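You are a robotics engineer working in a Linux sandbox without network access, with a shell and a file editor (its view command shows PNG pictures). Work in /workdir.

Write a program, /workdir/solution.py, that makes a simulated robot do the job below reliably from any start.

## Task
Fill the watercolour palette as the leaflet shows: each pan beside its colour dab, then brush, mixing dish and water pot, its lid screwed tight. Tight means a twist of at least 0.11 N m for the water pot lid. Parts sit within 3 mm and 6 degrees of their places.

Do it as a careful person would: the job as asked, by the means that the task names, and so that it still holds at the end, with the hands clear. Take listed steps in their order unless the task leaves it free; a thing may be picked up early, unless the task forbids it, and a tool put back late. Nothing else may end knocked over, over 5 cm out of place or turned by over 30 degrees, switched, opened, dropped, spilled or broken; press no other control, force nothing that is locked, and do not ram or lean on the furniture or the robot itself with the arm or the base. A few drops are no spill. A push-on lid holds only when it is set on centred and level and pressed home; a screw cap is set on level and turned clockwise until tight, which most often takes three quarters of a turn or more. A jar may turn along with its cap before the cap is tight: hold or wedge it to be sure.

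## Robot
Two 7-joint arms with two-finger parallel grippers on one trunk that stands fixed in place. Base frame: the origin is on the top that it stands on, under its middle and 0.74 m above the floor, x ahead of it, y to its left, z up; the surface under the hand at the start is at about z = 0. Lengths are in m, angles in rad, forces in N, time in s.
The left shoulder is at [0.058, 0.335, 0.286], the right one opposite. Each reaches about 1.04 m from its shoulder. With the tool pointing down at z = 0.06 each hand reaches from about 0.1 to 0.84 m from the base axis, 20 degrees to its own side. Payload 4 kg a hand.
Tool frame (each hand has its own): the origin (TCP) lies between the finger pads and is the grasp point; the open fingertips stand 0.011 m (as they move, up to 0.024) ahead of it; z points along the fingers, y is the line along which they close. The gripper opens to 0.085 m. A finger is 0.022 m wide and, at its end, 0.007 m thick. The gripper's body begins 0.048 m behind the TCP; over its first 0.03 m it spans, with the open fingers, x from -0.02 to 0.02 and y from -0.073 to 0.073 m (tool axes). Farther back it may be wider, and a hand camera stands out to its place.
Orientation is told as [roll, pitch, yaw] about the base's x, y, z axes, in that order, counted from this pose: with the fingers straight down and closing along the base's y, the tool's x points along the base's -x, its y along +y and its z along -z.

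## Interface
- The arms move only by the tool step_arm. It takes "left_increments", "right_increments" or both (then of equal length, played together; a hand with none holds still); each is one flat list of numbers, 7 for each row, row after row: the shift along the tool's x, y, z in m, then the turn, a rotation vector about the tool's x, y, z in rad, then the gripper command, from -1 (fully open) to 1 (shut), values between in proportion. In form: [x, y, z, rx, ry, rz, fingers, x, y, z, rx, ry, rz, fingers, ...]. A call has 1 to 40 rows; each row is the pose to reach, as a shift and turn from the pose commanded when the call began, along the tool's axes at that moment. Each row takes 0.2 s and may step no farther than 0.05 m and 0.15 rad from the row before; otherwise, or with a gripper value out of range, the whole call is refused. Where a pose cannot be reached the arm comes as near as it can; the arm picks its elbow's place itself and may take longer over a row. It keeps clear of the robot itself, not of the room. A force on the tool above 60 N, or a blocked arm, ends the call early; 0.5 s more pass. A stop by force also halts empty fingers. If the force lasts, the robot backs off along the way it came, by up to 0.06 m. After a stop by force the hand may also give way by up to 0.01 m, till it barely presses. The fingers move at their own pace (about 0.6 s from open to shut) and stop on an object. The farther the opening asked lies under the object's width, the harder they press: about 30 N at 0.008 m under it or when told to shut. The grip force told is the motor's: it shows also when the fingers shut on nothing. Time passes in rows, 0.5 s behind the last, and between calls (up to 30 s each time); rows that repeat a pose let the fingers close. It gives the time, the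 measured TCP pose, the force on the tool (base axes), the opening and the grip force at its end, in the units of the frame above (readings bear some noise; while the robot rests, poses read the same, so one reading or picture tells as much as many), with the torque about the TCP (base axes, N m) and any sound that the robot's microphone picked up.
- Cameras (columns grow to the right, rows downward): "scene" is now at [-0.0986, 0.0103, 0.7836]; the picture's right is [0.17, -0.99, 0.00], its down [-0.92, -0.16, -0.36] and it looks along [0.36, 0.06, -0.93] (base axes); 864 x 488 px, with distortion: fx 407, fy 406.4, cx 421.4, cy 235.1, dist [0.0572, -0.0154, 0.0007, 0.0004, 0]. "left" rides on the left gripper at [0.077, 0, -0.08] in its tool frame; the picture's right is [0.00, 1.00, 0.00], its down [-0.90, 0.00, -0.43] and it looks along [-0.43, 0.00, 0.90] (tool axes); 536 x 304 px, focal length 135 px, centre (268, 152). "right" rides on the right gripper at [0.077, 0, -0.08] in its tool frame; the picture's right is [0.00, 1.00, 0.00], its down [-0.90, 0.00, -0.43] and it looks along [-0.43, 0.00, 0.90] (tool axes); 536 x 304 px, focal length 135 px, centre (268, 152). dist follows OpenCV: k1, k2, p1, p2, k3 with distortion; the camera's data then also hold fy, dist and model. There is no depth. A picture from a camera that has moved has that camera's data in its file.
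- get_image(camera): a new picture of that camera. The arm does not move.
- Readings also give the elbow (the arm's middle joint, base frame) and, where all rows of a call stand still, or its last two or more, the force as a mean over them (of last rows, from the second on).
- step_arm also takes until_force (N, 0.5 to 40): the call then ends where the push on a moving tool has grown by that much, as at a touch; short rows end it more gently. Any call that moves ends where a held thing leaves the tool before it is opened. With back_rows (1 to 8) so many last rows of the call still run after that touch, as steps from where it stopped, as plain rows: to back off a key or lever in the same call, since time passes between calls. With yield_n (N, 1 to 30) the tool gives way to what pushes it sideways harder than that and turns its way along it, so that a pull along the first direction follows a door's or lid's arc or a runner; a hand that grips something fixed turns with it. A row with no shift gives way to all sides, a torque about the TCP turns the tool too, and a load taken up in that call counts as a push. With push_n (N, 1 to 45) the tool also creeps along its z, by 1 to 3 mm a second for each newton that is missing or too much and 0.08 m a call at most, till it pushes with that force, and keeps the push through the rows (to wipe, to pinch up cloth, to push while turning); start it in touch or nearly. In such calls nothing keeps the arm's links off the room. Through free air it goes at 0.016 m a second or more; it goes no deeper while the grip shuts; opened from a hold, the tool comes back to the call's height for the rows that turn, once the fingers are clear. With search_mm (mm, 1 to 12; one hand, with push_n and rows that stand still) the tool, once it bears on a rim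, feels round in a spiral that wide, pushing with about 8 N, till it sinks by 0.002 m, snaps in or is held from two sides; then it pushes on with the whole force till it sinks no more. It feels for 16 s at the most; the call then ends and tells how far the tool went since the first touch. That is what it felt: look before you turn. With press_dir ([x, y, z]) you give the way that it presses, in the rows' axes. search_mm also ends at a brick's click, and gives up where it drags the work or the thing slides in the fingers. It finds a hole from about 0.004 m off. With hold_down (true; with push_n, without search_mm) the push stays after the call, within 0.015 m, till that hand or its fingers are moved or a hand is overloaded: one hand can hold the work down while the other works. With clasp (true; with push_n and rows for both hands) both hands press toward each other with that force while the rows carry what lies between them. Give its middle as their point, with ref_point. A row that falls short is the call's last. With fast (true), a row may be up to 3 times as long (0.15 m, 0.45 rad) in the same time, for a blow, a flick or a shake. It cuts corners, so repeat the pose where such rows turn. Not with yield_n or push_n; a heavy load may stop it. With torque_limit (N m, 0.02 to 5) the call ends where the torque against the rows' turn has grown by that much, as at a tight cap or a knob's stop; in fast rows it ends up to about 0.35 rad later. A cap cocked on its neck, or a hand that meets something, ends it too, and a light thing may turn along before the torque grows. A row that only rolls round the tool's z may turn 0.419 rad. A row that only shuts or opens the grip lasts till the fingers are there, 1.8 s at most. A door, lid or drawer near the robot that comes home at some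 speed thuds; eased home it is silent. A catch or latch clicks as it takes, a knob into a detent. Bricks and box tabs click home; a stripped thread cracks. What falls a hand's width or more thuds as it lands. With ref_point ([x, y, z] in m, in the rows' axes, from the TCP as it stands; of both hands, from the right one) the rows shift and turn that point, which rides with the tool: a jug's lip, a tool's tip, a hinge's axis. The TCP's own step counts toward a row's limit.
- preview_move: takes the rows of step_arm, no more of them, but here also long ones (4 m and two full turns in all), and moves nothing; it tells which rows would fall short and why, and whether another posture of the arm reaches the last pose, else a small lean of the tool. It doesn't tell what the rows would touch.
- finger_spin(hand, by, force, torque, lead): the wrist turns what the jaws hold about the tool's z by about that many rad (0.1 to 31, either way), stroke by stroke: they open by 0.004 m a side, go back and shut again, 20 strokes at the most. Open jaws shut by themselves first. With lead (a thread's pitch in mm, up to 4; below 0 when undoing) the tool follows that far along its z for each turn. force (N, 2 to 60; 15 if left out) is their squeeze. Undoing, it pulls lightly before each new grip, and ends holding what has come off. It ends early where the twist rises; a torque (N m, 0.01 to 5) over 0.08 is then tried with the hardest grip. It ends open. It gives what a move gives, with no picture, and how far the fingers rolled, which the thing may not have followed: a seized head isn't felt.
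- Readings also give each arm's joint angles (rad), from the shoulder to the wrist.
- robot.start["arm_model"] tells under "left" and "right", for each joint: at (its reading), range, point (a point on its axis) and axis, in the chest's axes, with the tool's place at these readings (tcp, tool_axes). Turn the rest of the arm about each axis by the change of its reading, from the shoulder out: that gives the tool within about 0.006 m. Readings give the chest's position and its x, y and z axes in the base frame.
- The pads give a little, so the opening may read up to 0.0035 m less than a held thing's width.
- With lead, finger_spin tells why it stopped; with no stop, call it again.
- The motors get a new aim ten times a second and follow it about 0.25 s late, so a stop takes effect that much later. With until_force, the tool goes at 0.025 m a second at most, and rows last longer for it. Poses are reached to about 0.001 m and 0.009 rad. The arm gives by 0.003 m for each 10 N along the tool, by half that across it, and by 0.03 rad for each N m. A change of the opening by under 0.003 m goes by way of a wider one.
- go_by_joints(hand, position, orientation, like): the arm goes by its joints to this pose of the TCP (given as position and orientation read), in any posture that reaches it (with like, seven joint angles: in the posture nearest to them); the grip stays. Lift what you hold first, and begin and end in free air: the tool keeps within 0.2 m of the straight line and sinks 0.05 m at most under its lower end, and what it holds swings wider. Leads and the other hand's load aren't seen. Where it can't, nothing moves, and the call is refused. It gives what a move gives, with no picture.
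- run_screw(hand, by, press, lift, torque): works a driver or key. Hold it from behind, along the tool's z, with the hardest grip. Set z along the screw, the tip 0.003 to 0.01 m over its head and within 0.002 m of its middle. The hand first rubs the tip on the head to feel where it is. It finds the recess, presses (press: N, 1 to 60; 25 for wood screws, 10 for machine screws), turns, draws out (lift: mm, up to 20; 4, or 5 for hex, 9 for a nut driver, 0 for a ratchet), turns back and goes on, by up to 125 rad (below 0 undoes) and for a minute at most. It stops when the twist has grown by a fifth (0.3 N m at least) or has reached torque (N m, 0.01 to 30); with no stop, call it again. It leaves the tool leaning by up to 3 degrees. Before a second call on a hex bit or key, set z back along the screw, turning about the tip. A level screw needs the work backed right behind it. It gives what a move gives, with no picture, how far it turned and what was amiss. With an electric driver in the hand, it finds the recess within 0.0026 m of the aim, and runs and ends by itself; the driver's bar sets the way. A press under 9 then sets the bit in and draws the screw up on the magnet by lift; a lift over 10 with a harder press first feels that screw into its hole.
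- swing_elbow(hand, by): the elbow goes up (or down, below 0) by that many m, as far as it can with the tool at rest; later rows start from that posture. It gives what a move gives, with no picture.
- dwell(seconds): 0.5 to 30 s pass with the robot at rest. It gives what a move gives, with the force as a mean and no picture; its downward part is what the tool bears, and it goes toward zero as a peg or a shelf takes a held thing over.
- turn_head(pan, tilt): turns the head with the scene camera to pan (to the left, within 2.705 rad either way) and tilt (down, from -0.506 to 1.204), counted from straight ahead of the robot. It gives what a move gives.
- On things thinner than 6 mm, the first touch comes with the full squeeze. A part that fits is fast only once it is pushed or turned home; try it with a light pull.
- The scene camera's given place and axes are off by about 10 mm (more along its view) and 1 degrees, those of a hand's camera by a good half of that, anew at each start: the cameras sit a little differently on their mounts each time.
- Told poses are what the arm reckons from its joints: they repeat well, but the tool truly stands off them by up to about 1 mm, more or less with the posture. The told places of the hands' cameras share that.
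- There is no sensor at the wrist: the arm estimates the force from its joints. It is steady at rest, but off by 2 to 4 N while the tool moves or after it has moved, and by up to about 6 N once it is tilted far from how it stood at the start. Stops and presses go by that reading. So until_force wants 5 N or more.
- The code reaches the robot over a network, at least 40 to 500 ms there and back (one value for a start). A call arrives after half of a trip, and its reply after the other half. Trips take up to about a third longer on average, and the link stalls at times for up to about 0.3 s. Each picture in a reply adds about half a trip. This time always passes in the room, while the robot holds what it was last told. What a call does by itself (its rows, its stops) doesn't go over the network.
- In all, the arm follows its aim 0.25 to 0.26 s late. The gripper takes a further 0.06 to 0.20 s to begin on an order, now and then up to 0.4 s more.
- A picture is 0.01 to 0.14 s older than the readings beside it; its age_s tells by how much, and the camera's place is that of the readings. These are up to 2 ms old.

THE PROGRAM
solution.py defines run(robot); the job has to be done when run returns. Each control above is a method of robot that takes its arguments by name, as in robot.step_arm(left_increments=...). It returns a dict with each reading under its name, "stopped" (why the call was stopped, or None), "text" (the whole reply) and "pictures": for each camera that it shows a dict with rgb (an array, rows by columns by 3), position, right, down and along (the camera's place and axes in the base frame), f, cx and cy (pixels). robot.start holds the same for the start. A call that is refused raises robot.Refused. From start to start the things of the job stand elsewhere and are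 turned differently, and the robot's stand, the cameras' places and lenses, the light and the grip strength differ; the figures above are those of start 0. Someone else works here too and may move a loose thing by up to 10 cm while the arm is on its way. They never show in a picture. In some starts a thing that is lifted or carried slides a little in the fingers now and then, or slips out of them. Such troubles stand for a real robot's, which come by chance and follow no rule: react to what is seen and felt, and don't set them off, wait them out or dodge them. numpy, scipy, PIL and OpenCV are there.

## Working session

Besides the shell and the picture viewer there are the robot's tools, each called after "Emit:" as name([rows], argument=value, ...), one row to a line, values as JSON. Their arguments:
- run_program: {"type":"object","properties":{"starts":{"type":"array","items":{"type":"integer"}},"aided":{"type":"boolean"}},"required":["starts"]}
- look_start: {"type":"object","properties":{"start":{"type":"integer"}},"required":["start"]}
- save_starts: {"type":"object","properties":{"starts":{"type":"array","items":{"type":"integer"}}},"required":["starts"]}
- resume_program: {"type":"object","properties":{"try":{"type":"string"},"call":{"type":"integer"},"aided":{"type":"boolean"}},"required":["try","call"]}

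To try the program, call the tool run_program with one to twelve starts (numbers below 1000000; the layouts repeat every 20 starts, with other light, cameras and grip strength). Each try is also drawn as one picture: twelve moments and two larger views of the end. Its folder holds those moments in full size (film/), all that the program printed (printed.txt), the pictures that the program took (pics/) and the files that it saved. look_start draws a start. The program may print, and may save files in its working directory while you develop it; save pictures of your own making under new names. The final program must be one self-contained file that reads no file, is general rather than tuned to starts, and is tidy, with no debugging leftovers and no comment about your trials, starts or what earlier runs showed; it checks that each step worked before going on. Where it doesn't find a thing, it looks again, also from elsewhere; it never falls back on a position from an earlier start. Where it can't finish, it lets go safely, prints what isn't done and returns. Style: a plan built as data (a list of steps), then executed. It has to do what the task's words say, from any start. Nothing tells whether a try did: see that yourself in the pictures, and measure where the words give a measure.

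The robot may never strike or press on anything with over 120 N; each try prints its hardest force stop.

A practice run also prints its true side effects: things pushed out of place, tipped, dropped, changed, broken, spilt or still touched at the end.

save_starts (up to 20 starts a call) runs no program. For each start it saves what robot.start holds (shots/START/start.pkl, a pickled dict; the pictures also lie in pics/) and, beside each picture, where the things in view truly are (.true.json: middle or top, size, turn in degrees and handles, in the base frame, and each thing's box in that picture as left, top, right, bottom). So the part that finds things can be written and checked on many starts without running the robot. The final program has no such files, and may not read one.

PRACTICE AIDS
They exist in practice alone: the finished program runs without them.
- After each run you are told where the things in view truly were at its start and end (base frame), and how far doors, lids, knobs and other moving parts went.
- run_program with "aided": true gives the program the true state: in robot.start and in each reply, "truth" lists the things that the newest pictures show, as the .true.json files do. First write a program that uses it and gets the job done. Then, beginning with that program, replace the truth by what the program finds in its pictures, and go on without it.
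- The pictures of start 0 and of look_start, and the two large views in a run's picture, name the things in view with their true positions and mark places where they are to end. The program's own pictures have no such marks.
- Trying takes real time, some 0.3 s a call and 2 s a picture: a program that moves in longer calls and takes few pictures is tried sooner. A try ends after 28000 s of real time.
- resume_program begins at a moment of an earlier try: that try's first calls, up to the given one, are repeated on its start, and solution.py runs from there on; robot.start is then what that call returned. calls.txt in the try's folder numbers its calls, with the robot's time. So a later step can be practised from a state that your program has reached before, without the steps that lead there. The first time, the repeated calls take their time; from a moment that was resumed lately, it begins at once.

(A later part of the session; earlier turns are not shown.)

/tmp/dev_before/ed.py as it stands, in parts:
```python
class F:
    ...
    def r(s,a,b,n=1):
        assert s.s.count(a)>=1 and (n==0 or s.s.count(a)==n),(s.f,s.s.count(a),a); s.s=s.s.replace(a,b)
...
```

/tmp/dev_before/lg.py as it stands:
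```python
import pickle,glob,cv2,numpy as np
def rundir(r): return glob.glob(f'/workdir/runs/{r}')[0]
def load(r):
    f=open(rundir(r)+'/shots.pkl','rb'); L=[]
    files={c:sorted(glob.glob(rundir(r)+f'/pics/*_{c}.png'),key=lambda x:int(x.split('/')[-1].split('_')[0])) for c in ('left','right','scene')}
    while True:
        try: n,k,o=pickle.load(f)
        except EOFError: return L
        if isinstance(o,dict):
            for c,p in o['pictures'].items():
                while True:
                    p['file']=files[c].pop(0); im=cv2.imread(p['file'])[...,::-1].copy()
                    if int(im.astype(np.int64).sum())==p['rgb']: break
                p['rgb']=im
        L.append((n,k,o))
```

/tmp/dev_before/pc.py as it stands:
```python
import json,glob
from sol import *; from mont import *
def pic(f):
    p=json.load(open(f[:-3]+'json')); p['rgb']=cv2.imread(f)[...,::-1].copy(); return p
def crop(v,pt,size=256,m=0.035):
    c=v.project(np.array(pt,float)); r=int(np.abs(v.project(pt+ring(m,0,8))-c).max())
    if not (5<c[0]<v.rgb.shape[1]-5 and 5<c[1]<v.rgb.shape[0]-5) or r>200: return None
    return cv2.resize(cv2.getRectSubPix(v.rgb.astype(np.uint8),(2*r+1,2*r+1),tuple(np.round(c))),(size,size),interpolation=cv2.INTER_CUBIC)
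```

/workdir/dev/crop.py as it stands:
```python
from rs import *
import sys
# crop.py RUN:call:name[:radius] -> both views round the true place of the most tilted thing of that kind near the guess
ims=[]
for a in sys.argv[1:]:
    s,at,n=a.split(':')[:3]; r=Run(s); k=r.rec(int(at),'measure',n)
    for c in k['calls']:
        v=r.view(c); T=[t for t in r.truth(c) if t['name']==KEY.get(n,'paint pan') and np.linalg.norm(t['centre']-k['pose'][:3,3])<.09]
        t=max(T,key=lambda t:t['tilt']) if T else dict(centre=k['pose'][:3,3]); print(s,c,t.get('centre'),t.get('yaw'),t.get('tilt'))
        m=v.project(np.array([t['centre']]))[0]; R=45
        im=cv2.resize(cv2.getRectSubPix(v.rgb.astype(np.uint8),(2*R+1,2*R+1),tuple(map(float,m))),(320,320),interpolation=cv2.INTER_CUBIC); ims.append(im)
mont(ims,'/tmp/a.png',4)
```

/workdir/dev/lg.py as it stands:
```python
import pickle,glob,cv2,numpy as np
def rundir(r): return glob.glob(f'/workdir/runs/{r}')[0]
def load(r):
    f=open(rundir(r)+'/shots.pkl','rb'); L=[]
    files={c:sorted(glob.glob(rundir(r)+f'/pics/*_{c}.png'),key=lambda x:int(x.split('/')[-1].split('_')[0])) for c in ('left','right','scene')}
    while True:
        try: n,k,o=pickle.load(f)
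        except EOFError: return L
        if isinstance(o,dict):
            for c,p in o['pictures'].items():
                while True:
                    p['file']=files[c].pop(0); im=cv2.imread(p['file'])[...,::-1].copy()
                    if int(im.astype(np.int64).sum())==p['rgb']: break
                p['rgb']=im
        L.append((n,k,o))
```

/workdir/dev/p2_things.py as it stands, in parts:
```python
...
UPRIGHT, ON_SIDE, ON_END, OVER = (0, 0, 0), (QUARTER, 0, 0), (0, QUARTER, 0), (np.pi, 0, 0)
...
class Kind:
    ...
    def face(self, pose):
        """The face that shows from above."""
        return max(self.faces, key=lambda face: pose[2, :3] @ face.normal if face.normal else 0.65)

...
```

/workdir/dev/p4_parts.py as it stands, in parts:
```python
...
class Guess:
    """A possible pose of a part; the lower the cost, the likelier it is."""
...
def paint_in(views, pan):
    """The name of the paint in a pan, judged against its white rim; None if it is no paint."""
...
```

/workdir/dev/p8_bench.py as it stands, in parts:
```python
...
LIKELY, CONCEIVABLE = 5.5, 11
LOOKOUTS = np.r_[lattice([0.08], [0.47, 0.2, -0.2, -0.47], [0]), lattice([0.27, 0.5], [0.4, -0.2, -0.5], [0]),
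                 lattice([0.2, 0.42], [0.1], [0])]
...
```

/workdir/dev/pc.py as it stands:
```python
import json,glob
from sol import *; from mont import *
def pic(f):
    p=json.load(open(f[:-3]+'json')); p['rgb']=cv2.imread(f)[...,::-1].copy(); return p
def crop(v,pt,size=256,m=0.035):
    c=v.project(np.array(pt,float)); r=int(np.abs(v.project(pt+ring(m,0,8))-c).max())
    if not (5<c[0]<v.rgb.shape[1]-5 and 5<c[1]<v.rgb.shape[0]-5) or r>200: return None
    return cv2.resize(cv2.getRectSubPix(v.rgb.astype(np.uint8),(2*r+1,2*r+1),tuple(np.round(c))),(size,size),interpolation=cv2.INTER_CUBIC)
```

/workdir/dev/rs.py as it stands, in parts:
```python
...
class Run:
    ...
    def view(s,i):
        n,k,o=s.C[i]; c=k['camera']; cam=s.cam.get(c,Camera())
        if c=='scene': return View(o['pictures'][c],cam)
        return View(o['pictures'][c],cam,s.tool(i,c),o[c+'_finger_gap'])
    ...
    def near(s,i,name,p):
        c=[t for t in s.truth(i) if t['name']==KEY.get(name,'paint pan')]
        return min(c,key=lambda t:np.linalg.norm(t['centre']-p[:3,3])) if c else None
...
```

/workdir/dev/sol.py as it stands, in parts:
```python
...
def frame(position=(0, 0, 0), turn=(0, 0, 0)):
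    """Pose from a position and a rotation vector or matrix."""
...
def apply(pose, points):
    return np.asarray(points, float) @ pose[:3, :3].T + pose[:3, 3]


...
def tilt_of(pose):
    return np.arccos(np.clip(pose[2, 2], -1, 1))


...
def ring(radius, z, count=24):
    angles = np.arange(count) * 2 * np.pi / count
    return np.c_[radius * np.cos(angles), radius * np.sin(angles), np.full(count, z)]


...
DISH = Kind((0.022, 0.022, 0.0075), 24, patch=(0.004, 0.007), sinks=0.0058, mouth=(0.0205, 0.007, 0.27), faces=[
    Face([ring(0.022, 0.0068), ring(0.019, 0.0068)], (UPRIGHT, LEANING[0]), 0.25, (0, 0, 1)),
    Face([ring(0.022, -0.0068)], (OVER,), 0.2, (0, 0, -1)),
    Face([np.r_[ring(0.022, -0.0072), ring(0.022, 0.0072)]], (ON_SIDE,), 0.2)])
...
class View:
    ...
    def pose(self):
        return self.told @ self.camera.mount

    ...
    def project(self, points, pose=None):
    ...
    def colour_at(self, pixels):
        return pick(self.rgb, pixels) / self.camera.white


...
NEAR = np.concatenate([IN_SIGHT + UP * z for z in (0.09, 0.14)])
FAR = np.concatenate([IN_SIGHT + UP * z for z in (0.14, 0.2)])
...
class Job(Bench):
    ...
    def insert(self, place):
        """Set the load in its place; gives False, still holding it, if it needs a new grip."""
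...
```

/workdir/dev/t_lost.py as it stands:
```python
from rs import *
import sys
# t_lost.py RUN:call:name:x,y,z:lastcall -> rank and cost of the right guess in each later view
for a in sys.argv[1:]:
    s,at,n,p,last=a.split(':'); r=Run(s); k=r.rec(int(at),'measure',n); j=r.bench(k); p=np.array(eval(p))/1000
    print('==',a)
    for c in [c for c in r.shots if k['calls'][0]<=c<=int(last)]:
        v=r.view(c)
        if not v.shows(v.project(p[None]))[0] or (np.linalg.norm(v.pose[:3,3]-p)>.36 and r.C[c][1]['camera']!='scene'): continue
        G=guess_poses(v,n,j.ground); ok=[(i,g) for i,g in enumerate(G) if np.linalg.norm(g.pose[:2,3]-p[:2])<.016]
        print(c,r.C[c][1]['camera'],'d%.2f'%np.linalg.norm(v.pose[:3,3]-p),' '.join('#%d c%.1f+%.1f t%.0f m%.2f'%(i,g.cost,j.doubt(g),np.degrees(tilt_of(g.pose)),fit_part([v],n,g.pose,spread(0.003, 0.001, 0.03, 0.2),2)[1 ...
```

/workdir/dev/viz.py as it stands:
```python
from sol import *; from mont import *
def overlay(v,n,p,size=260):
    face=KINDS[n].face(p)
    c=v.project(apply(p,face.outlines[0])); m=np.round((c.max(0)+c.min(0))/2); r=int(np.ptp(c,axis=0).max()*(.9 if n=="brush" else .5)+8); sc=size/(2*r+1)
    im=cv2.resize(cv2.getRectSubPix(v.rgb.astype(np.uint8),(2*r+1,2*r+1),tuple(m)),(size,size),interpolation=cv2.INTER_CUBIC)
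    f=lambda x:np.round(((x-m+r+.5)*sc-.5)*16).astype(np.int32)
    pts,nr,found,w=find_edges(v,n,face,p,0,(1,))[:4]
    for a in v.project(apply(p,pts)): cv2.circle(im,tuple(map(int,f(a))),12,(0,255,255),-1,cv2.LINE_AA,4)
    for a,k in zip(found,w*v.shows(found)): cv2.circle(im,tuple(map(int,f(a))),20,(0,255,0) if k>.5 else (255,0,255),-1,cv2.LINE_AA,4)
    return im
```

```bash
cd /workdir; cut -c1-200 /tmp/re.txt | head -40; for s in 27 37 93 22 24 31 35 39; do echo "== $s" $(grep -E "DROP" runs/021_start$s/printed.txt | awk '{print $1 $2 $4}'); done; echo; grep -E "DROP|measure orange|plan|STOP|^put" runs/021_start31/printed.txt | grep -v "thought to be" | cut -c1-150 | head -24
```

```text
017_start84 66 0.21s each
017_start101 65 0.28s each
017_start63 63 0.36s each
019_start25 72 0.23s each
019_start30 250 black old [341.7 164.1  26.1] y1 t19.9 c0.21 | new black[318.2 185.2   9.1] y18 t93.7 c0.20 | true ([0.319, 0.185, 0.01], 90)
019_start30 254 grey old None | new grey[318.3 185.1   9.1] y18 t93.4 c0.15 | true ([0.319, 0.185, 0.01], 90)
019_start30 311 grey old None | new grey[284.8 234.4  11.7] y116 t177.1 c0.22 | true ([0.285, 0.234, 0.012], 180)
019_start30 315 grey old None | new grey[284.7 234.8  11.4] y117 t178.4 c0.23 | true ([0.285, 0.234, 0.012], 180)
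019_start30 505 dish old [274.  -95.2  13.8] y8 t3.1 c0.40 | new dish[275.1 -92.9  15.2] y177 t23.1 c0.20 | true ([0.275, -0.093, 0.015], 23)
019_start30 91 0.61s each
020_start22 34 2.03s each
020_start31 50 brush old None | new brush[309.5 -25.4  23.7] y1 t15.2 c0.17 | true ([0.309, -0.025, 0.024], 17)
020_start31 55 brush old None | new brush[309.6 -25.2  23.9] y1 t15.1 c0.08 | true ([0.309, -0.025, 0.024], 17)
020_start31 40 2.18s each
020_start39 48 brush old [369.9 -72.2  18.5] y180 t1.7 c0.45 | new brush[ 369.6 -109.2   16.3] y-0 t7.4 c0.05 | true ([0.37, -0.109, 0.016], 12)
020_start39 37 0.94s each
== 27 [99245s]brush [114275s]brush [184455s]dish [226567s]dish
== 37 [83178s]brush [99209s]brush [129260s]dish
== 93 [103248s]dish
== 22 [99218s]brush [130298s]brush [184396s]dish
== 24 [59144s]orange [147334s]brush [165368s]brush [212464s]dish [223486s]dish
== 31 [61167s]orange
== 35 [134316s]brush [149344s]brush [183420s]dish [244545s]dish
== 39 [99208s]brush [223490s]brush [269574s]dish [284600s]dish

  [34 78s] plan orange right w19 lean15/15 play14 c1.3/2.5  0.4s
  [34 78s] plan orange right w19 lean15/15 play14 c1.3/2.5  8.6s
  [40 124s] measure orange [156.5 254.9  10. ] y127 t16.6 c0.13  | err [ 0.5 -0.1 -1. ] y-1 true t17
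  [40 124s] plan orange right w19 lean25/30 play14 c1.5/3.1 STAGE 1.1s
  [50 147s] plan orange right w19 lean0/0 play14 c0.6/1.1  0.2s
  [54 156s] measure orange [381.  120.9   5.6] y-31 t2.5 c0.09  | err [-0.  -0.1 -0.4] y-1 true t0
  [54 156s] plan orange right w19 lean0/0 play14 c0.6/1.0  0.2s
  [61 167s] DROP orange [274.3 -70.   85.7] y-30 t0.1
put orange: dropped
  [65 172s] measure orange NONE at [264.7 -64.3  12. ] y0 t0.0| err [ 31.7 -38.3  -2. ] y-1 true t138
  [74 195s] measure orange [ 164.3 -108.9   11.6] y15 t0.1 c0.09  | err [ 0.3  0.1 -0.4] y0 true t0
  [88 220s] measure orange NONE at [233.5 -24.   14.8] y-89 t90.0| err [0.5 2.  0.8] y0 true t138
  [93 229s] measure orange [ 228.2 -207.5   11.9] y70 t0.4 c0.01  | err [ 0.2  0.5 -0.1] y-0 true t0
  [98 239s] measure orange NONE at [435.3 -74.   15.2] y180 t89.6| err [202.3 -48.    1.2] y-1 true t138
  [102 249s] measure orange NONE at [438.2 -93.2  14.9] y-0 t92.3| err [205.2 -67.2   0.9] y-1 true t138
  [107 260s] measure orange NONE at [434.4 -48.   15.2] y179 t90.4| err [201.4 -22.    1.2] y-2 true t138
  [111 268s] measure orange NONE at [325.7 -75.   11.8] y11 t179.9| err [ 92.7 -49.   -2.2] y10 true t138
  [117 280s] measure orange NONE at [ 212.7 -674.3    9.2] y-91 t89.7| err [ -15.3 -466.3   -2.8] y19 true t0
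  [123 292s] measure orange NONE at [222.6 100.8  24. ] y7 t179.7| err [-10.4 126.8  10. ] y6 true t138
  [132 316s] measure orange [ 164.2 -108.4   11.2] y-165 t0.5 c0.13  | err [ 0.2  0.6 -0.8] y0 true t0
  [146 355s] measure orange NONE at [275.5 -26.   33.4] y-84 t90.2| err [42.5 -0.  19.4] y5 true t138
  [156 379s] measure orange NONE at [261.  -43.2  33.1] y178 t89.8| err [ 28.  -17.2  19.1] y-3 true t138
  [167 403s] measure orange NONE at [259.  -25.7  33. ] y92 t90.1| err [26.   0.3 19. ] y1 true t138
  [194 470s] measure orange NONE at [255.3 -76.7  33.4] y172 t90.2| err [ 22.3 -50.7  19.4] y-9 true t138
```

```bash
cd /workdir; grep -vE "thought to be|^\s*$" runs/021_start93/printed.txt | sed -n '/DROP dish/,$p' | cut -c1-150 | head -50; cd dev; ./py crop.py 021_start31:65:orange 021_start31:88:orange
```

```text
  [103 248s] DROP dish [ 271.3 -265.4   86.1] y171 t0.0
put dish: dropped
  [107 254s] measure dish NONE at [ 261.5 -275.9   13.5] y0 t0.0| err [  1.5   0.1 -14.5] y23 true t71
  [107 254s] measure lid [ 283.5 -322.8   11.3] y-114 t0.3 c0.12  | err [ 0.5 -0.8 -0.7] y-24 true t0
  [107 254s] stock 1.5s  MISSING dish
  [110 267s] stock 1.2s  MISSING dish
  [112 277s] stock 0.4s  MISSING dish
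  [114 281s] stock 0.8s  MISSING dish
  [116 286s] stock 0.4s  MISSING dish
  [118 290s] stock 0.5s  MISSING dish
  [122 298s] measure dish NONE at [ 369.  -416.9   20.4] y0 t27.6| err [ 109.  -140.9   -7.6] y23 true t71
  [122 298s] stock 1.1s  MISSING dish
  [126 311s] measure dish NONE at [ 197.  -238.8   13.9] y-141 t1.6| err [-63.   37.2 -14.1] y-28 true t71
  [126 311s] measure red [ 179.2 -268.9   11.7] y58 t3.7 c0.20  | err [ 0.2 -0.9 -0.3] y0 true t0
  [126 311s] stock 0.7s  MISSING dish
  [131 322s] measure dish NONE at [ 350.9 -226.9   28.2] y-104 t90.7| err [90.9 49.1  0.2] y9 true t71
  [131 322s] stock 0.9s  MISSING dish
  [135 333s] measure dish NONE at [ 280.7 -421.1   13.8] y172 t0.3| err [  20.7 -145.1  -14.2] y15 true t71
  [135 333s] stock 0.8s  MISSING dish
  [139 344s] measure dish NONE at [ 277.  -231.1   13.1] y-139 t0.7| err [ 17.   44.9 -14.9] y-26 true t71
  [139 344s] stock 1.5s  MISSING dish
  [144 357s] measure dish NONE at [ 198.1 -265.3   20.8] y-69 t19.4| err [-61.9  10.7  -7.2] y44 true t71
  [144 357s] measure red [ 179.2 -269.    12. ] y57 t4.1 c0.21  | err [ 0.2 -1.   0. ] y-1 true t0
  [144 357s] measure brown [ 233.7 -319.1   12.3] y-29 t5.4 c0.02  | err [-0.3 -0.1  0.3] y-0 true t0
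  [144 357s] stock 0.7s  MISSING dish
  [148 369s] measure dish NONE at [ 223.6 -372.7   28.1] y-71 t89.9| err [-36.4 -96.7   0.1] y42 true t71
  [148 369s] measure brown [ 233.6 -319.8   12.5] y-29 t1.5 c0.13  | err [-0.4 -0.8  0.5] y0 true t0
  [148 369s] stock 1.1s dish(222,-173)4.1 MISSING
  [153 383s] measure dish [ 231.7 -127.3   23.9] y95 t145.6 c0.64  | err [-28.3 148.7  -4.1] y28 true t71
  [157 392s] measure dish [ 231.4 -127.1   22.1] y102 t29.6 c0.45  | err [-28.6 148.9  -5.9] y35 true t71
  [157 392s] plan dish right w44 lean2/30 play14 c2.0/3.4 STAGE 29.6s
  [157 392s] plan dish right w44 lean2/30 play14 c2.0/3.4 STAGE 34.0s
  [162 431s] measure dish [ 231.3 -127.    21.8] y105 t26.5 c0.40  | err [-28.7 149.   -6.2] y38 true t71
  [162 431s] plan dish right w44 lean12/15 play14 c1.5/2.1  13.0s
put dish: the fingers did not close on it
  [167 457s] plan dish right w44 lean12/15 play14 c1.5/2.5  12.9s
  [172 480s] measure dish NONE at [ 231.3 -127.    21.8] y105 t26.5| err [-28.7 149.   -6.2] y38 true t71
  [172 480s] stock 1.3s  MISSING dish
  [176 494s] stock 1.1s  MISSING dish
  [178 503s] stock 0.3s  MISSING dish
  [180 507s] stock 0.3s  MISSING dish
  [182 511s] stock 0.2s  MISSING dish
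  [184 515s] stock 0.3s  MISSING dish
  [188 523s] measure dish NONE at [281.7 -13.1  40. ] y90 t89.5| err [ 21.7 262.9  12. ] y23 true t71
  [188 523s] stock 1.1s dish(269,-196)3.6 MISSING
  [192 534s] measure dish NONE at [ 269.5 -195.8   15. ] y-3 t21.7| err [  9.5  80.2 -13. ] y20 true t71
  [192 534s] stock 0.8s  MISSING dish
  [196 544s] measure dish NONE at [ 208.8 -280.3   20.2] y-139 t20.8| err [-51.2  -4.3  -7.8] y-26 true t71
  [196 544s] measure red [ 179.1 -269.1   11.4] y57 t6.4 c0.17  | err [ 0.1 -1.1 -0.6] y-1 true t0
  [196 544s] stock 0.7s  MISSING dish
021_start31 63 [0.233, -0.026, 0.014] -179.0 138
021_start31 65 [0.233, -0.026, 0.014] -179.0 138
021_start31 85 [0.233, -0.026, 0.014] -179.0 138
021_start31 88 [0.233, -0.026, 0.014] -179.0 138
```

```bash
cd /workdir/dev; ./py crop.py 021_start31:65:orange 021_start31:88:orange 021_start93:107:dish 021_start93:157:dish >/dev/null; grep -E "measure dish \[|^put dish: [^i]|plan dish" ../runs/021_start93/printed.txt | cut -c1-140 | tail -22
```

```text
  [287 806s] measure dish [ 230.1 -130.7   21.6] y6 t32.1 c0.43  | err [-29.9 145.3  -6.4] y29 true t71
  [291 816s] measure dish [ 232.1 -124.4   31.6] y55 t142.7 c0.65  | err [-27.9 151.6   3.6] y-12 true t71
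  [291 816s] plan dish right w44 lean23/30 play14 c2.7/4.2 STAGE 1.7s
put dish: the fingers did not close on it
  [301 842s] measure dish [ 233.1 -126.4   28. ] y30 t29.0 c0.50  | err [-26.9 149.6  -0. ] y-37 true t71
  [301 842s] plan dish right w44 lean4/30 play14 c1.1/1.9 STAGE 11.7s
  [301 842s] plan dish right w44 lean4/30 play14 c1.1/1.9 STAGE 11.9s
  [306 880s] measure dish [ 231.1 -128.3   24.4] y-161 t166.6 c0.59  | err [-28.9 147.7  -3.6] y42 true t71
  [310 890s] measure dish [ 241.3 -126.5   33.1] y5 t148.1 c0.59  | err [-18.7 149.5   5.1] y28 true t71
  [310 890s] plan dish right w44 lean21/45 play14 c3.6/6.5 STAGE 3.6s
put dish: the fingers did not close on it
  [320 919s] measure dish [ 230.  -127.1   21.8] y180 t157.6 c0.63  | err [-30.  148.9  -6.2] y23 true t71
  [320 919s] plan dish right w44 lean7/15 play14 c4.7/5.4 STAGE 56.9s
put dish: the fingers did not close on it
  [330 967s] plan dish right w44 lean40/30 play14 c1.7/2.9  3.8s
  [349 1024s] measure dish [ 261.3 -278.4   28.7] y97 t52.6 c0.47  | err [ 1.3 -2.4  0.7] y30 true t71
  [355 1042s] measure dish [ 260.  -279.    30.1] y-18 t61.2 c0.48  | err [-0.  -3.   2.1] y5 true t71
  [355 1042s] plan dish right w44 lean47/15 play14 c1.1/2.4 STAGE 3.3s
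  [365 1070s] plan dish right w44 lean0/0 play14 c0.6/1.1  1.2s
  [369 1077s] measure dish [ 397.  -122.3    7.4] y153 t1.5 c0.07  | err [ 0.  -0.3 -0.6] y11 true t0
  [369 1077s] plan dish right w44 lean0/0 play14 c0.6/1.2  1.4s
  [383 1100s] measure dish [ 228.7 -128.5   25.2] y154 t1.0 c0.24  | err [ 0.7 -0.5 -0.8] y-3 true t0
```

View /tmp/a.png

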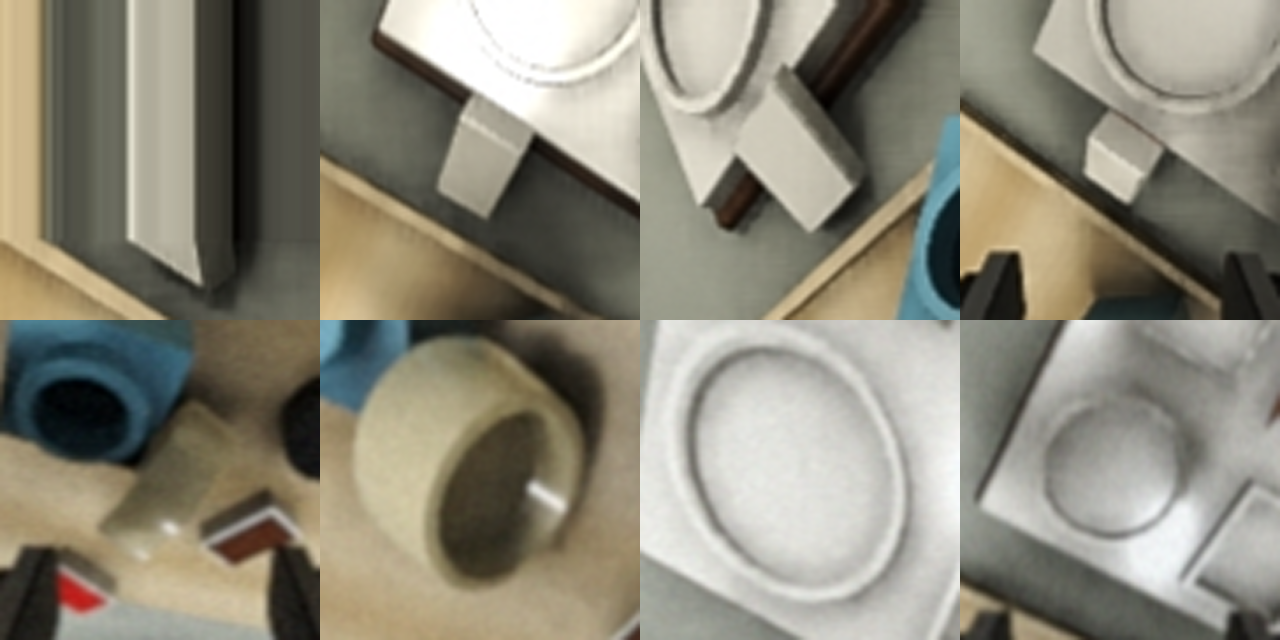

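```bash
cd /workdir/dev; cat > t_x.py <<'E'
from rs import *
import sys,glob,os
good=[];bad=[]
for d in sorted(glob.glob('../runs/017_*')+glob.glob('../runs/020_*')+glob.glob('../runs/021_*')+glob.glob('../runs/014_*')+glob.glob('../runs/016_*')):
    s=os.path.basename(d); r=Run(s)
    for k in r.R:
        if k['what']!='measure' or k['name']!='dish' or not k['result']: continue
        p=k['result'][0]; vs=[r.view(c) for c in k['calls']]
        t=r.near(k['calls'][1],'dish',p) or r.near(k['calls'][0],'dish',p)
        ok=t is not None and np.linalg.norm(t['centre']-p[:3,3])<.008
        pts=apply(p,np.r_[DISH.corners*0.9,DISH.corners*0.5])
        w=[]
        for v in vs:
            c=v.colour_at(v.project(pts)); w.append(np.median((c[:,0]-c[:,2])/(c[:,0]+.05)))
        (good if ok else bad).append((round(max(w),2),round(min(w),2),round(k['result'][1],2),s,k['at'],round(np.degrees(tilt_of(p)))))
f=lambda L:[print('  %.2f %.2f c%.2f %s %d t%d'%x) for x in L]
print(len(good)); f(sorted(good)[:6]); print('cost');f(sorted(good,key=lambda x:-x[2])[:10]); print(len(bad)); f(sorted(bad)[::-1][:14])
E
./py t_x.py
```

```text
191
  0.14 0.13 c0.18 016_start81 386 t2
  0.16 0.14 c0.17 021_start39 302 t1
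  0.17 0.14 c0.01 016_start81 372 t0
  0.17 0.14 c0.12 016_start81 363 t1
  0.17 0.15 c0.18 020_start24 134 t2
  0.17 0.15 c0.19 016_start81 426 t1
cost
  0.29 0.28 c0.60 020_start27 251 t93
  0.33 0.18 c0.58 020_start27 256 t103
  0.28 0.16 c0.50 020_start93 528 t21
  0.29 0.17 c0.48 021_start93 355 t61
  0.24 0.23 c0.47 021_start93 349 t53
  0.34 0.19 c0.44 021_start27 204 t70
  0.36 0.32 c0.44 021_start35 267 t91
  0.19 0.17 c0.41 016_start52 383 t1
  0.22 0.18 c0.41 021_start24 241 t157
  0.32 0.13 c0.40 021_start27 230 t90
24
  0.29 0.28 c0.58 020_start93 178 t172
  0.29 0.25 c0.64 020_start93 523 t94
  0.27 0.24 c0.58 020_start93 532 t147
  0.13 -0.00 c0.52 020_start37 464 t161
  0.12 0.03 c0.64 020_start37 370 t167
  0.12 0.00 c0.57 020_start37 534 t166
  0.07 0.04 c0.49 020_start27 205 t5
  0.07 -0.03 c0.49 020_start27 365 t13
  0.05 -0.02 c0.64 020_start37 383 t159
  0.04 -0.05 c0.47 020_start37 374 t22
  0.03 0.02 c0.61 020_start37 200 t91
  0.03 -0.01 c0.57 020_start27 331 t162
  0.02 0.01 c0.47 020_start27 209 t12
  0.02 -0.06 c0.55 020_start37 293 t88
```

```bash
cd /workdir/dev; cat > /tmp/e.py <<'E'
from ed import F
with F('p4_parts.py') as f:
    f.r('''def measure_part(''','''def looks_cream(view, dish):
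    """Whether a dish is of a warmer colour than the palette, whose empty seat has much the same outline."""
    red, _, blue = view.colour_at(view.project(apply(dish, np.r_[0.9 * DISH.corners, 0.5 * DISH.corners]))).T
    return np.median((red - blue) / (red + 0.05)) > 0.07


def measure_part(''')
    f.r('''                and (not face.rimmed or paint_in(views, pose))
''','''                and (not face.rimmed or paint_in(views, pose))
                and (kind is not DISH or matched > 0.75 or all(looks_cream(view, pose) for view in views))
''')
with F('p2_things.py') as f:
    f.r('''(OVER,), 0.16, (0, 0, -1), "white")''','''(OVER, (2.55, 0, 0), (0, 2.5, 0)), 0.16, (0, 0, -1), "white")''')
with F('p8_bench.py') as f:
    f.r('''        unpropped = (0.2 < tilt_of(guess.pose) < 1 and levels''','''        unpropped = (abs(guess.pose[2, :3]).max() < 0.98 and levels''')
    f.r('''        rounds = [(apply(self.fallen[name], ring(0.06, 0, 4)), NEAR, 8)] if name in self.fallen else []
        for points, offsets, count in rounds + [(LOOKOUTS, FAR, 25)]:
''','''        rounds = [(LOOKOUTS, FAR, 25)]
        if name in self.fallen:
            rounds.insert(0, (apply(self.fallen[name], ring(0.06, 0, 4)), NEAR, 12))
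            guesses += [Guess(name, self.fallen[name] @ frame(shift), LIKELY) for shift in ring(0.035, 0, 5)]
        for points, offsets, count in rounds:
''')
E
./py /tmp/e.py; ./build.sh dbg; ./py t_re.py 021_start31:65,88,146,156,167 021_start93:153,157,162,287,291| cut -c1-200; ./py t_lost.py 021_start31:65:orange:233,-26,14:90
```

```text
2171 ../solution.py
021_start31 65 orange old None | new None | true ([0.233, -0.026, 0.014], 138)
021_start31 65 pot old [278.3 -83.8  23.4] y138 t1.9 c0.09 | new pot[278.3 -83.8  23.4] y138 t1.9 c0.09 | true ([0.278, -0.084, 0.024], 0)
021_start31 88 orange old None | new orange[233.5 -25.4  14.1] y76 t140.2 c0.23 | true ([0.233, -0.026, 0.014], 138)
021_start31 146 orange old None | new orange[233.5 -25.1  14.2] y77 t140.6 c0.26 | true ([0.233, -0.026, 0.014], 138)
021_start31 156 orange old None | new None | true ([0.233, -0.026, 0.014], 138)
021_start31 156 pot old [278.1 -83.7  24. ] y138 t0.4 c0.05 | new pot[278.1 -83.7  24. ] y138 t0.4 c0.05 | true ([0.278, -0.084, 0.024], 0)
021_start31 167 orange old None | new orange[233.5 -25.1  14.6] y81 t140.7 c0.31 | true ([0.233, -0.026, 0.014], 138)
021_start31 7 1.01s each
021_start93 153 dish old [ 231.7 -127.3   23.9] y95 t145.6 c0.64 | new None | true ([0.26, -0.276, 0.028], 71)
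021_start93 157 dish old [ 231.4 -127.1   22.1] y102 t29.6 c0.45 | new None | true ([0.26, -0.276, 0.028], 71)
021_start93 162 dish old [ 231.3 -127.    21.8] y105 t26.5 c0.40 | new None | true ([0.26, -0.276, 0.028], 71)
021_start93 287 dish old [ 230.1 -130.7   21.6] y6 t32.1 c0.43 | new None | true ([0.26, -0.276, 0.028], 71)
021_start93 291 dish old [ 232.1 -124.4   31.6] y55 t142.7 c0.65 | new None | true ([0.26, -0.276, 0.028], 71)
021_start93 5 3.67s each
== 021_start31:65:orange:233,-26,14:90
65 right d0.16 
69 scene d0.84 #15 c3.0+1.2 t143 m0.79 #24 c3.2+1.2 t90 m0.50
74 right d0.15 #7 c4.5+1.2 t90 m0.26 #9 c4.6+1.2 t146 m0.36
79 right d0.17 #6 c3.7+1.2 t90 m0.65 #16 c4.6+1.2 t143 m0.61
81 right d0.17 
83 right d0.18 #8 c3.7+1.2 t90 m0.57 #11 c3.8+1.2 t146 m0.64
85 right d0.16 #4 c4.7+1.2 t90 m0.42
88 right d0.15 #0 c2.9+1.2 t143 m0.97 #2 c3.9+1.2 t90 m0.82
```

```bash
cd /workdir/dev
(./py t_re.py 017_start84 017_start72 019_start25 019_start26 019_start30 019_start32 019_start36 019_start38 021_start31 > /tmp/re.txt 2>&1 &) ; (./py t_re.py 016_start53 016_start81 016_start52 016_start44 018_start30 018_start38 020_start37 > /tmp/re2.txt 2>&1 &) ; tail -3 ../solution.py
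```

```text
        print(_tb.format_exc())
    if _R.live: _R.f.close()
    print((' ' * 3100 + '\n') + 'calls', _R.n, 'sim', _R.t, 'real %.0f cpu %.0f' % (_tm.time() - t, _tm.process_time() - c))
```

Emit:
run_program(starts=[102,103,104,105,106,107,108,109,110,111,112,113], aided=true)

```text
start 102: the program ran to its end; ended at 815 s after 432 calls; force stops 0; side effects: none; picture: runs/022_start102/film.png
truly, at the start (base frame, m): paint pan middle [0.425, 0.321, 0.012], turned -65.0 degrees; paint pan middle [0.197, 0.326, 0.006], turned 2.0 degrees; paint pan middle [0.271, -0.178, 0.012], turned -138.0 degrees; paint pan middle [0.346, 0.339, 0.012], turned 70.0 degrees; paint pan middle [0.28, 0.388, 0.012], turned 55.0 degrees; paint pan middle [0.13, -0.278, 0.006], turned -116.0 degrees; paint pan middle [0.381, 0.292, 0.012], turned 165.0 degrees; paint pan middle [0.457, 0.272, 0.011], turned 53.0 degrees; paint pan middle [0.253, 0.318, 0.012], turned -79.0 degrees; paint pan middle [0.136, -0.131, 0.006], turned -118.0 degrees; paint pan middle [0.329, 0.393, 0.012], turned -94.0 degrees; paint pan middle [0.586, 0.396, 0.006], turned 13.0 degrees; pocket brush middle [0.42, -0.236, 0.018], turned -91.0 degrees; square water pot middle [0.379, -0.167, 0.024], turned 16.0 degrees; mixing dish middle [0.355, -0.32, 0.014], turned 25.0 degrees; water pot lid middle [0.292, -0.234, 0.012], turned 128.0 degrees
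truly, at the end (base frame, m): paint pan middle [0.352, 0.144, 0.024], turned -93.0 degrees; paint pan middle [0.35, 0.121, 0.024], turned -94.0 degrees; paint pan middle [0.348, 0.098, 0.024], turned -94.0 degrees; paint pan middle [0.346, 0.075, 0.024], turned -93.0 degrees; paint pan middle [0.345, 0.052, 0.024], turned 86.0 degrees; paint pan middle [0.343, 0.029, 0.024], turned 86.0 degrees; paint pan middle [0.29, 0.148, 0.024], turned 86.0 degrees; paint pan middle [0.288, 0.125, 0.024], turned -94.0 degrees; paint pan middle [0.286, 0.102, 0.024], turned -94.0 degrees; paint pan middle [0.285, 0.078, 0.024], turned -94.0 degrees; paint pan middle [0.283, 0.055, 0.024], turned -94.0 degrees; paint pan middle [0.281, 0.032, 0.024], turned -94.0 degrees; pocket brush middle [0.316, 0.08, 0.03], turned -93.0 degrees; square water pot middle [0.341, -0.027, 0.036], turned -2.0 degrees; mixing dish middle [0.277, -0.023, 0.026], turned 79.0 degrees; water pot lid middle [0.341, -0.027, 0.053], turned -15.0 degrees
                                                                                                                                                                                                                                                                                                                                                                                                                                                                                                                                                                                                                                                                                                                                                                                                                                                                                                                                                                                                                                                                                                                                                                                                                                                                                                                                                                                                                    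                                                                                                                                                                                                                                                                                                                                                                                                                                                                                                                                                                                                                                                                                                                                                                                                                                                                                                                                                                                                                                                                                                                                         
calls 432 sim 815.1 real 1433 cpu 128

start 103: the program ran to its end; ended at 734 s after 378 calls; force stops 0; side effects: none; picture: runs/022_start103/film.png
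truly, at the start (base frame, m): paint pan middle [0.532, 0.283, 0.006], turned 27.0 degrees; paint pan middle [0.286, 0.196, 0.012], turned -38.0 degrees; paint pan middle [0.142, -0.155, 0.006], turned 80.0 degrees; paint pan middle [0.331, 0.297, 0.012], turned -179.0 degrees; paint pan middle [0.229, 0.319, 0.012], turned 161.0 degrees; paint pan middle [0.26, -0.356, 0.012], turned 32.0 degrees; paint pan middle [0.371, 0.239, 0.012], turned 2.0 degrees; paint pan middle [0.449, 0.184, 0.012], turned 58.0 degrees; paint pan middle [0.28, 0.252, 0.012], turned -18.0 degrees; paint pan middle [0.256, -0.281, 0.012], turned -118.0 degrees; paint pan middle [0.367, 0.382, 0.012], turned -136.0 degrees; paint pan middle [0.605, 0.286, 0.006], turned 138.0 degrees; pocket brush middle [0.418, -0.287, 0.018], turned -95.0 degrees; square water pot middle [0.345, -0.196, 0.024], turned -95.0 degrees; mixing dish middle [0.312, -0.337, 0.014], turned 175.0 degrees; water pot lid middle [0.357, -0.253, 0.012], turned 177.0 degrees
truly, at the end (base frame, m): paint pan middle [0.341, 0.095, 0.024], turned 90.0 degrees; paint pan middle [0.341, 0.071, 0.024], turned -90.0 degrees; paint pan middle [0.341, 0.048, 0.024], turned 90.0 degrees; paint pan middle [0.341, 0.025, 0.024], turned -90.0 degrees; paint pan middle [0.341, 0.002, 0.024], turned 90.0 degrees; paint pan middle [0.341, -0.021, 0.024], turned 90.0 degrees; paint pan middle [0.279, 0.095, 0.024], turned 90.0 degrees; paint pan middle [0.279, 0.071, 0.024], turned -90.0 degrees; paint pan middle [0.279, 0.048, 0.024], turned -90.0 degrees; paint pan middle [0.278, 0.025, 0.024], turned -90.0 degrees; paint pan middle [0.278, 0.001, 0.024], turned -90.0 degrees; paint pan middle [0.278, -0.021, 0.024], turned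 90.0 degrees; pocket brush middle [0.31, 0.027, 0.03], turned -90.0 degrees; square water pot middle [0.342, -0.077, 0.036], turned -89.0 degrees; mixing dish middle [0.278, -0.078, 0.026], turned 159.0 degrees; water pot lid middle [0.342, -0.077, 0.053], turned -2.0 degrees
                                                                                                                                                                                                                                                                                                                                                                                                                                                                                                                                                                                                                                                                                                                                                                                                                                                                                                                                                                                                                                                                                                                                                                                                                                                                                                                                                                                                                                                                                                                                                                                                                                                                                                                                                                                                                                                                                                                                                                                                                                                                                                                                                                                                          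                                                                                                                                                                                                                                                                                                                                                   
calls 378 sim 733.6 real 1284 cpu 114

start 104: the program ran to its end; ended at 920 s after 492 calls; force stops 0; side effects: none; picture: runs/022_start104/film.png
truly, at the start (base frame, m): paint pan middle [0.426, 0.277, 0.006], turned 114.0 degrees; paint pan middle [0.099, 0.22, 0.006], turned -2.0 degrees; paint pan middle [0.216, -0.205, 0.012], turned 24.0 degrees; paint pan middle [0.339, 0.325, 0.012], turned -35.0 degrees; paint pan middle [0.15, -0.286, 0.01], turned 140.0 degrees; paint pan middle [0.303, 0.231, 0.012], turned -164.0 degrees; paint pan middle [0.358, 0.253, 0.012], turned -99.0 degrees; paint pan middle [0.228, 0.346, 0.012], turned 134.0 degrees; paint pan middle [0.078, -0.163, 0.006], turned -123.0 degrees; paint pan middle [0.282, 0.376, 0.012], turned -96.0 degrees; paint pan middle [0.416, 0.366, 0.009], turned 65.0 degrees; pocket brush middle [0.365, -0.247, 0.018], turned -88.0 degrees; square water pot middle [0.313, -0.141, 0.024], turned 171.0 degrees; mixing dish middle [0.304, -0.311, 0.014], turned -4.0 degrees; water pot lid middle [0.285, -0.237, 0.012], turned -88.0 degrees; palette leaflet middle [0.572, 0.102, 0.133], turned -89.0 degrees
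truly, at the end (base frame, m): paint pan middle [0.291, 0.145, 0.024], turned 90.0 degrees; paint pan middle [0.291, 0.121, 0.024], turned 90.0 degrees; paint pan middle [0.291, 0.098, 0.024], turned 90.0 degrees; paint pan middle [0.291, 0.075, 0.024], turned -90.0 degrees; paint pan middle [0.291, 0.052, 0.024], turned -90.0 degrees; paint pan middle [0.291, 0.029, 0.024], turned 90.0 degrees; paint pan middle [0.229, 0.145, 0.024], turned 90.0 degrees; paint pan middle [0.229, 0.121, 0.024], turned -90.0 degrees; paint pan middle [0.229, 0.099, 0.024], turned 90.0 degrees; paint pan middle [0.228, 0.075, 0.024], turned -90.0 degrees; paint pan middle [0.229, 0.052, 0.024], turned -90.0 degrees; paint pan middle [0.228, 0.028, 0.024], turned -90.0 degrees; pocket brush middle [0.26, 0.078, 0.03], turned -90.0 degrees; square water pot middle [0.292, -0.027, 0.036], turned -179.0 degrees; mixing dish middle [0.229, -0.027, 0.026], turned 1.0 degrees; water pot lid middle [0.292, -0.027, 0.053], turned 115.0 degrees
                                                                                                                                                                                                                                                                                                                                                                                                                                                                                                                                                                                                                                                                                                                                                                                                                                                                                                                                                                                                                                                                                                                                                                                                                                                                                                                                                                                                                    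                                                                                                                                                                                                                                                                                                                                                                                                                                                                                                                                                                                                                                                                                                                                                                                                                                                                                                                                                                                                                                                                                                                                         
calls 492 sim 920.1 real 1603 cpu 136

start 105: the program ran to its end; ended at 815 s after 406 calls; force stops 0; side effects: none; picture: runs/022_start105/film.png
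truly, at the start (base frame, m): paint pan middle [0.388, 0.433, 0.012], turned 46.0 degrees; paint pan middle [0.21, 0.25, 0.006], turned -168.0 degrees; paint pan middle [0.141, -0.081, 0.006], turned 134.0 degrees; paint pan middle [0.305, 0.399, 0.012], turned -59.0 degrees; paint pan middle [0.079, -0.108, 0.006], turned 159.0 degrees; paint pan middle [0.274, 0.324, 0.012], turned 78.0 degrees; paint pan middle [0.444, 0.361, 0.012], turned -134.0 degrees; paint pan middle [0.254, 0.377, 0.012], turned -134.0 degrees; paint pan middle [0.193, -0.123, 0.009], turned 139.0 degrees; paint pan middle [0.323, 0.518, 0.012], turned -60.0 degrees; paint pan middle [0.433, 0.476, 0.012], turned -73.0 degrees; pocket brush middle [0.413, -0.135, 0.018], turned -90.0 degrees; square water pot middle [0.282, -0.059, 0.024], turned 33.0 degrees; mixing dish middle [0.29, -0.293, 0.008], turned -113.0 degrees; water pot lid middle [0.301, -0.147, 0.012], turned -46.0 degrees; paint parts board middle [0.33, -0.125, 0.01], turned -90.0 degrees
truly, at the end (base frame, m): paint pan middle [0.341, 0.245, 0.024], turned 89.0 degrees; paint pan middle [0.341, 0.222, 0.024], turned 90.0 degrees; paint pan middle [0.341, 0.198, 0.024], turned -90.0 degrees; paint pan middle [0.341, 0.175, 0.024], turned -90.0 degrees; paint pan middle [0.341, 0.152, 0.024], turned -90.0 degrees; paint pan middle [0.341, 0.129, 0.024], turned 90.0 degrees; paint pan middle [0.279, 0.245, 0.024], turned -90.0 degrees; paint pan middle [0.279, 0.222, 0.024], turned -90.0 degrees; paint pan middle [0.279, 0.198, 0.024], turned 89.0 degrees; paint pan middle [0.279, 0.175, 0.024], turned 90.0 degrees; paint pan middle [0.279, 0.152, 0.024], turned -90.0 degrees; paint pan middle [0.279, 0.129, 0.024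], turned -90.0 degrees; pocket brush middle [0.311, 0.178, 0.03], turned -90.0 degrees; square water pot middle [0.342, 0.073, 0.036], turned 91.0 degrees; mixing dish middle [0.279, 0.073, 0.026], turned -105.0 degrees; water pot lid middle [0.342, 0.073, 0.053], turned 163.0 degrees
                                                                                                                                                                                                                                                                                                                                                                                                                                                                                                                                                                                                                                                                                                                                                                                                                                                                                                                                                                                                                                                                                                                                                                                                                                                                                                                                                                                                                                                                                                                                                                                                                                                                                                                                                                                                                                                                                                                                                                                                                                                                                                                                                                                                 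                                                                                                                                                                                                                                                                                                                                                            
calls 406 sim 814.5 real 1449 cpu 134

start 106: the program ran to its end; ended at 805 s after 427 calls; force stops 0; side effects: none; picture: runs/022_start106/film.png
truly, at the start (base frame, m): paint pan middle [0.446, 0.397, 0.012], turned -162.0 degrees; paint pan middle [0.164, 0.288, 0.006], turned -29.0 degrees; paint pan middle [0.177, -0.022, 0.006], turned -174.0 degrees; paint pan middle [0.341, 0.429, 0.012], turned 30.0 degrees; paint pan middle [0.271, -0.287, 0.006], turned -76.0 degrees; paint pan middle [0.32, 0.309, 0.012], turned 92.0 degrees; paint pan middle [0.389, 0.313, 0.012], turned -174.0 degrees; paint pan middle [0.153, 0.419, 0.006], turned 80.0 degrees; paint pan middle [0.18, -0.118, 0.006], turned -94.0 degrees; paint pan middle [0.284, 0.475, 0.012], turned 117.0 degrees; paint pan middle [0.387, 0.47, 0.012], turned -174.0 degrees; pocket brush middle [0.416, -0.126, 0.018], turned -89.0 degrees; square water pot middle [0.355, -0.027, 0.024], turned -113.0 degrees; mixing dish middle [0.408, -0.3, 0.008], turned 64.0 degrees; water pot lid middle [0.307, -0.142, 0.012], turned -162.0 degrees; paint parts board middle [0.333, -0.117, 0.01], turned -89.0 degrees
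truly, at the end (base frame, m): paint pan middle [0.342, 0.244, 0.024], turned 89.0 degrees; paint pan middle [0.341, 0.221, 0.024], turned -91.0 degrees; paint pan middle [0.342, 0.197, 0.024], turned 89.0 degrees; paint pan middle [0.341, 0.175, 0.024], turned -91.0 degrees; paint pan middle [0.341, 0.151, 0.024], turned -91.0 degrees; paint pan middle [0.341, 0.128, 0.024], turned -91.0 degrees; paint pan middle [0.279, 0.245, 0.024], turned 89.0 degrees; paint pan middle [0.279, 0.221, 0.024], turned -91.0 degrees; paint pan middle [0.279, 0.199, 0.024], turned -90.0 degrees; paint pan middle [0.279, 0.175, 0.024], turned -91.0 degrees; paint pan middle [0.278, 0.152, 0.024], turned 89.0 degrees; paint pan middle [0.279, 0.129, 0.024], turned 90.0 degrees; pocket brush middle [0.31, 0.178, 0.03], turned -90.0 degrees; square water pot middle [0.341, 0.072, 0.036], turned -91.0 degrees; mixing dish middle [0.277, 0.073, 0.026], turned 123.0 degrees; water pot lid middle [0.341, 0.072, 0.053], turned 33.0 degrees
                                                                                                                                                                                                                                                                                                                                                                                                                                                                                                                                                                                                                                                                                                                                                                                                                                                                                                                                                                                                                                                                                                                                                                                                                                                                                                                                                                                                                      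                                                                                                                                                                                                                                                                                                                                                                                                                                                                                                                                                                                                                                                                                                                                                                                                                                                                                                                                                                                                                                                                                                                                       
calls 427 sim 805.4 real 1430 cpu 140

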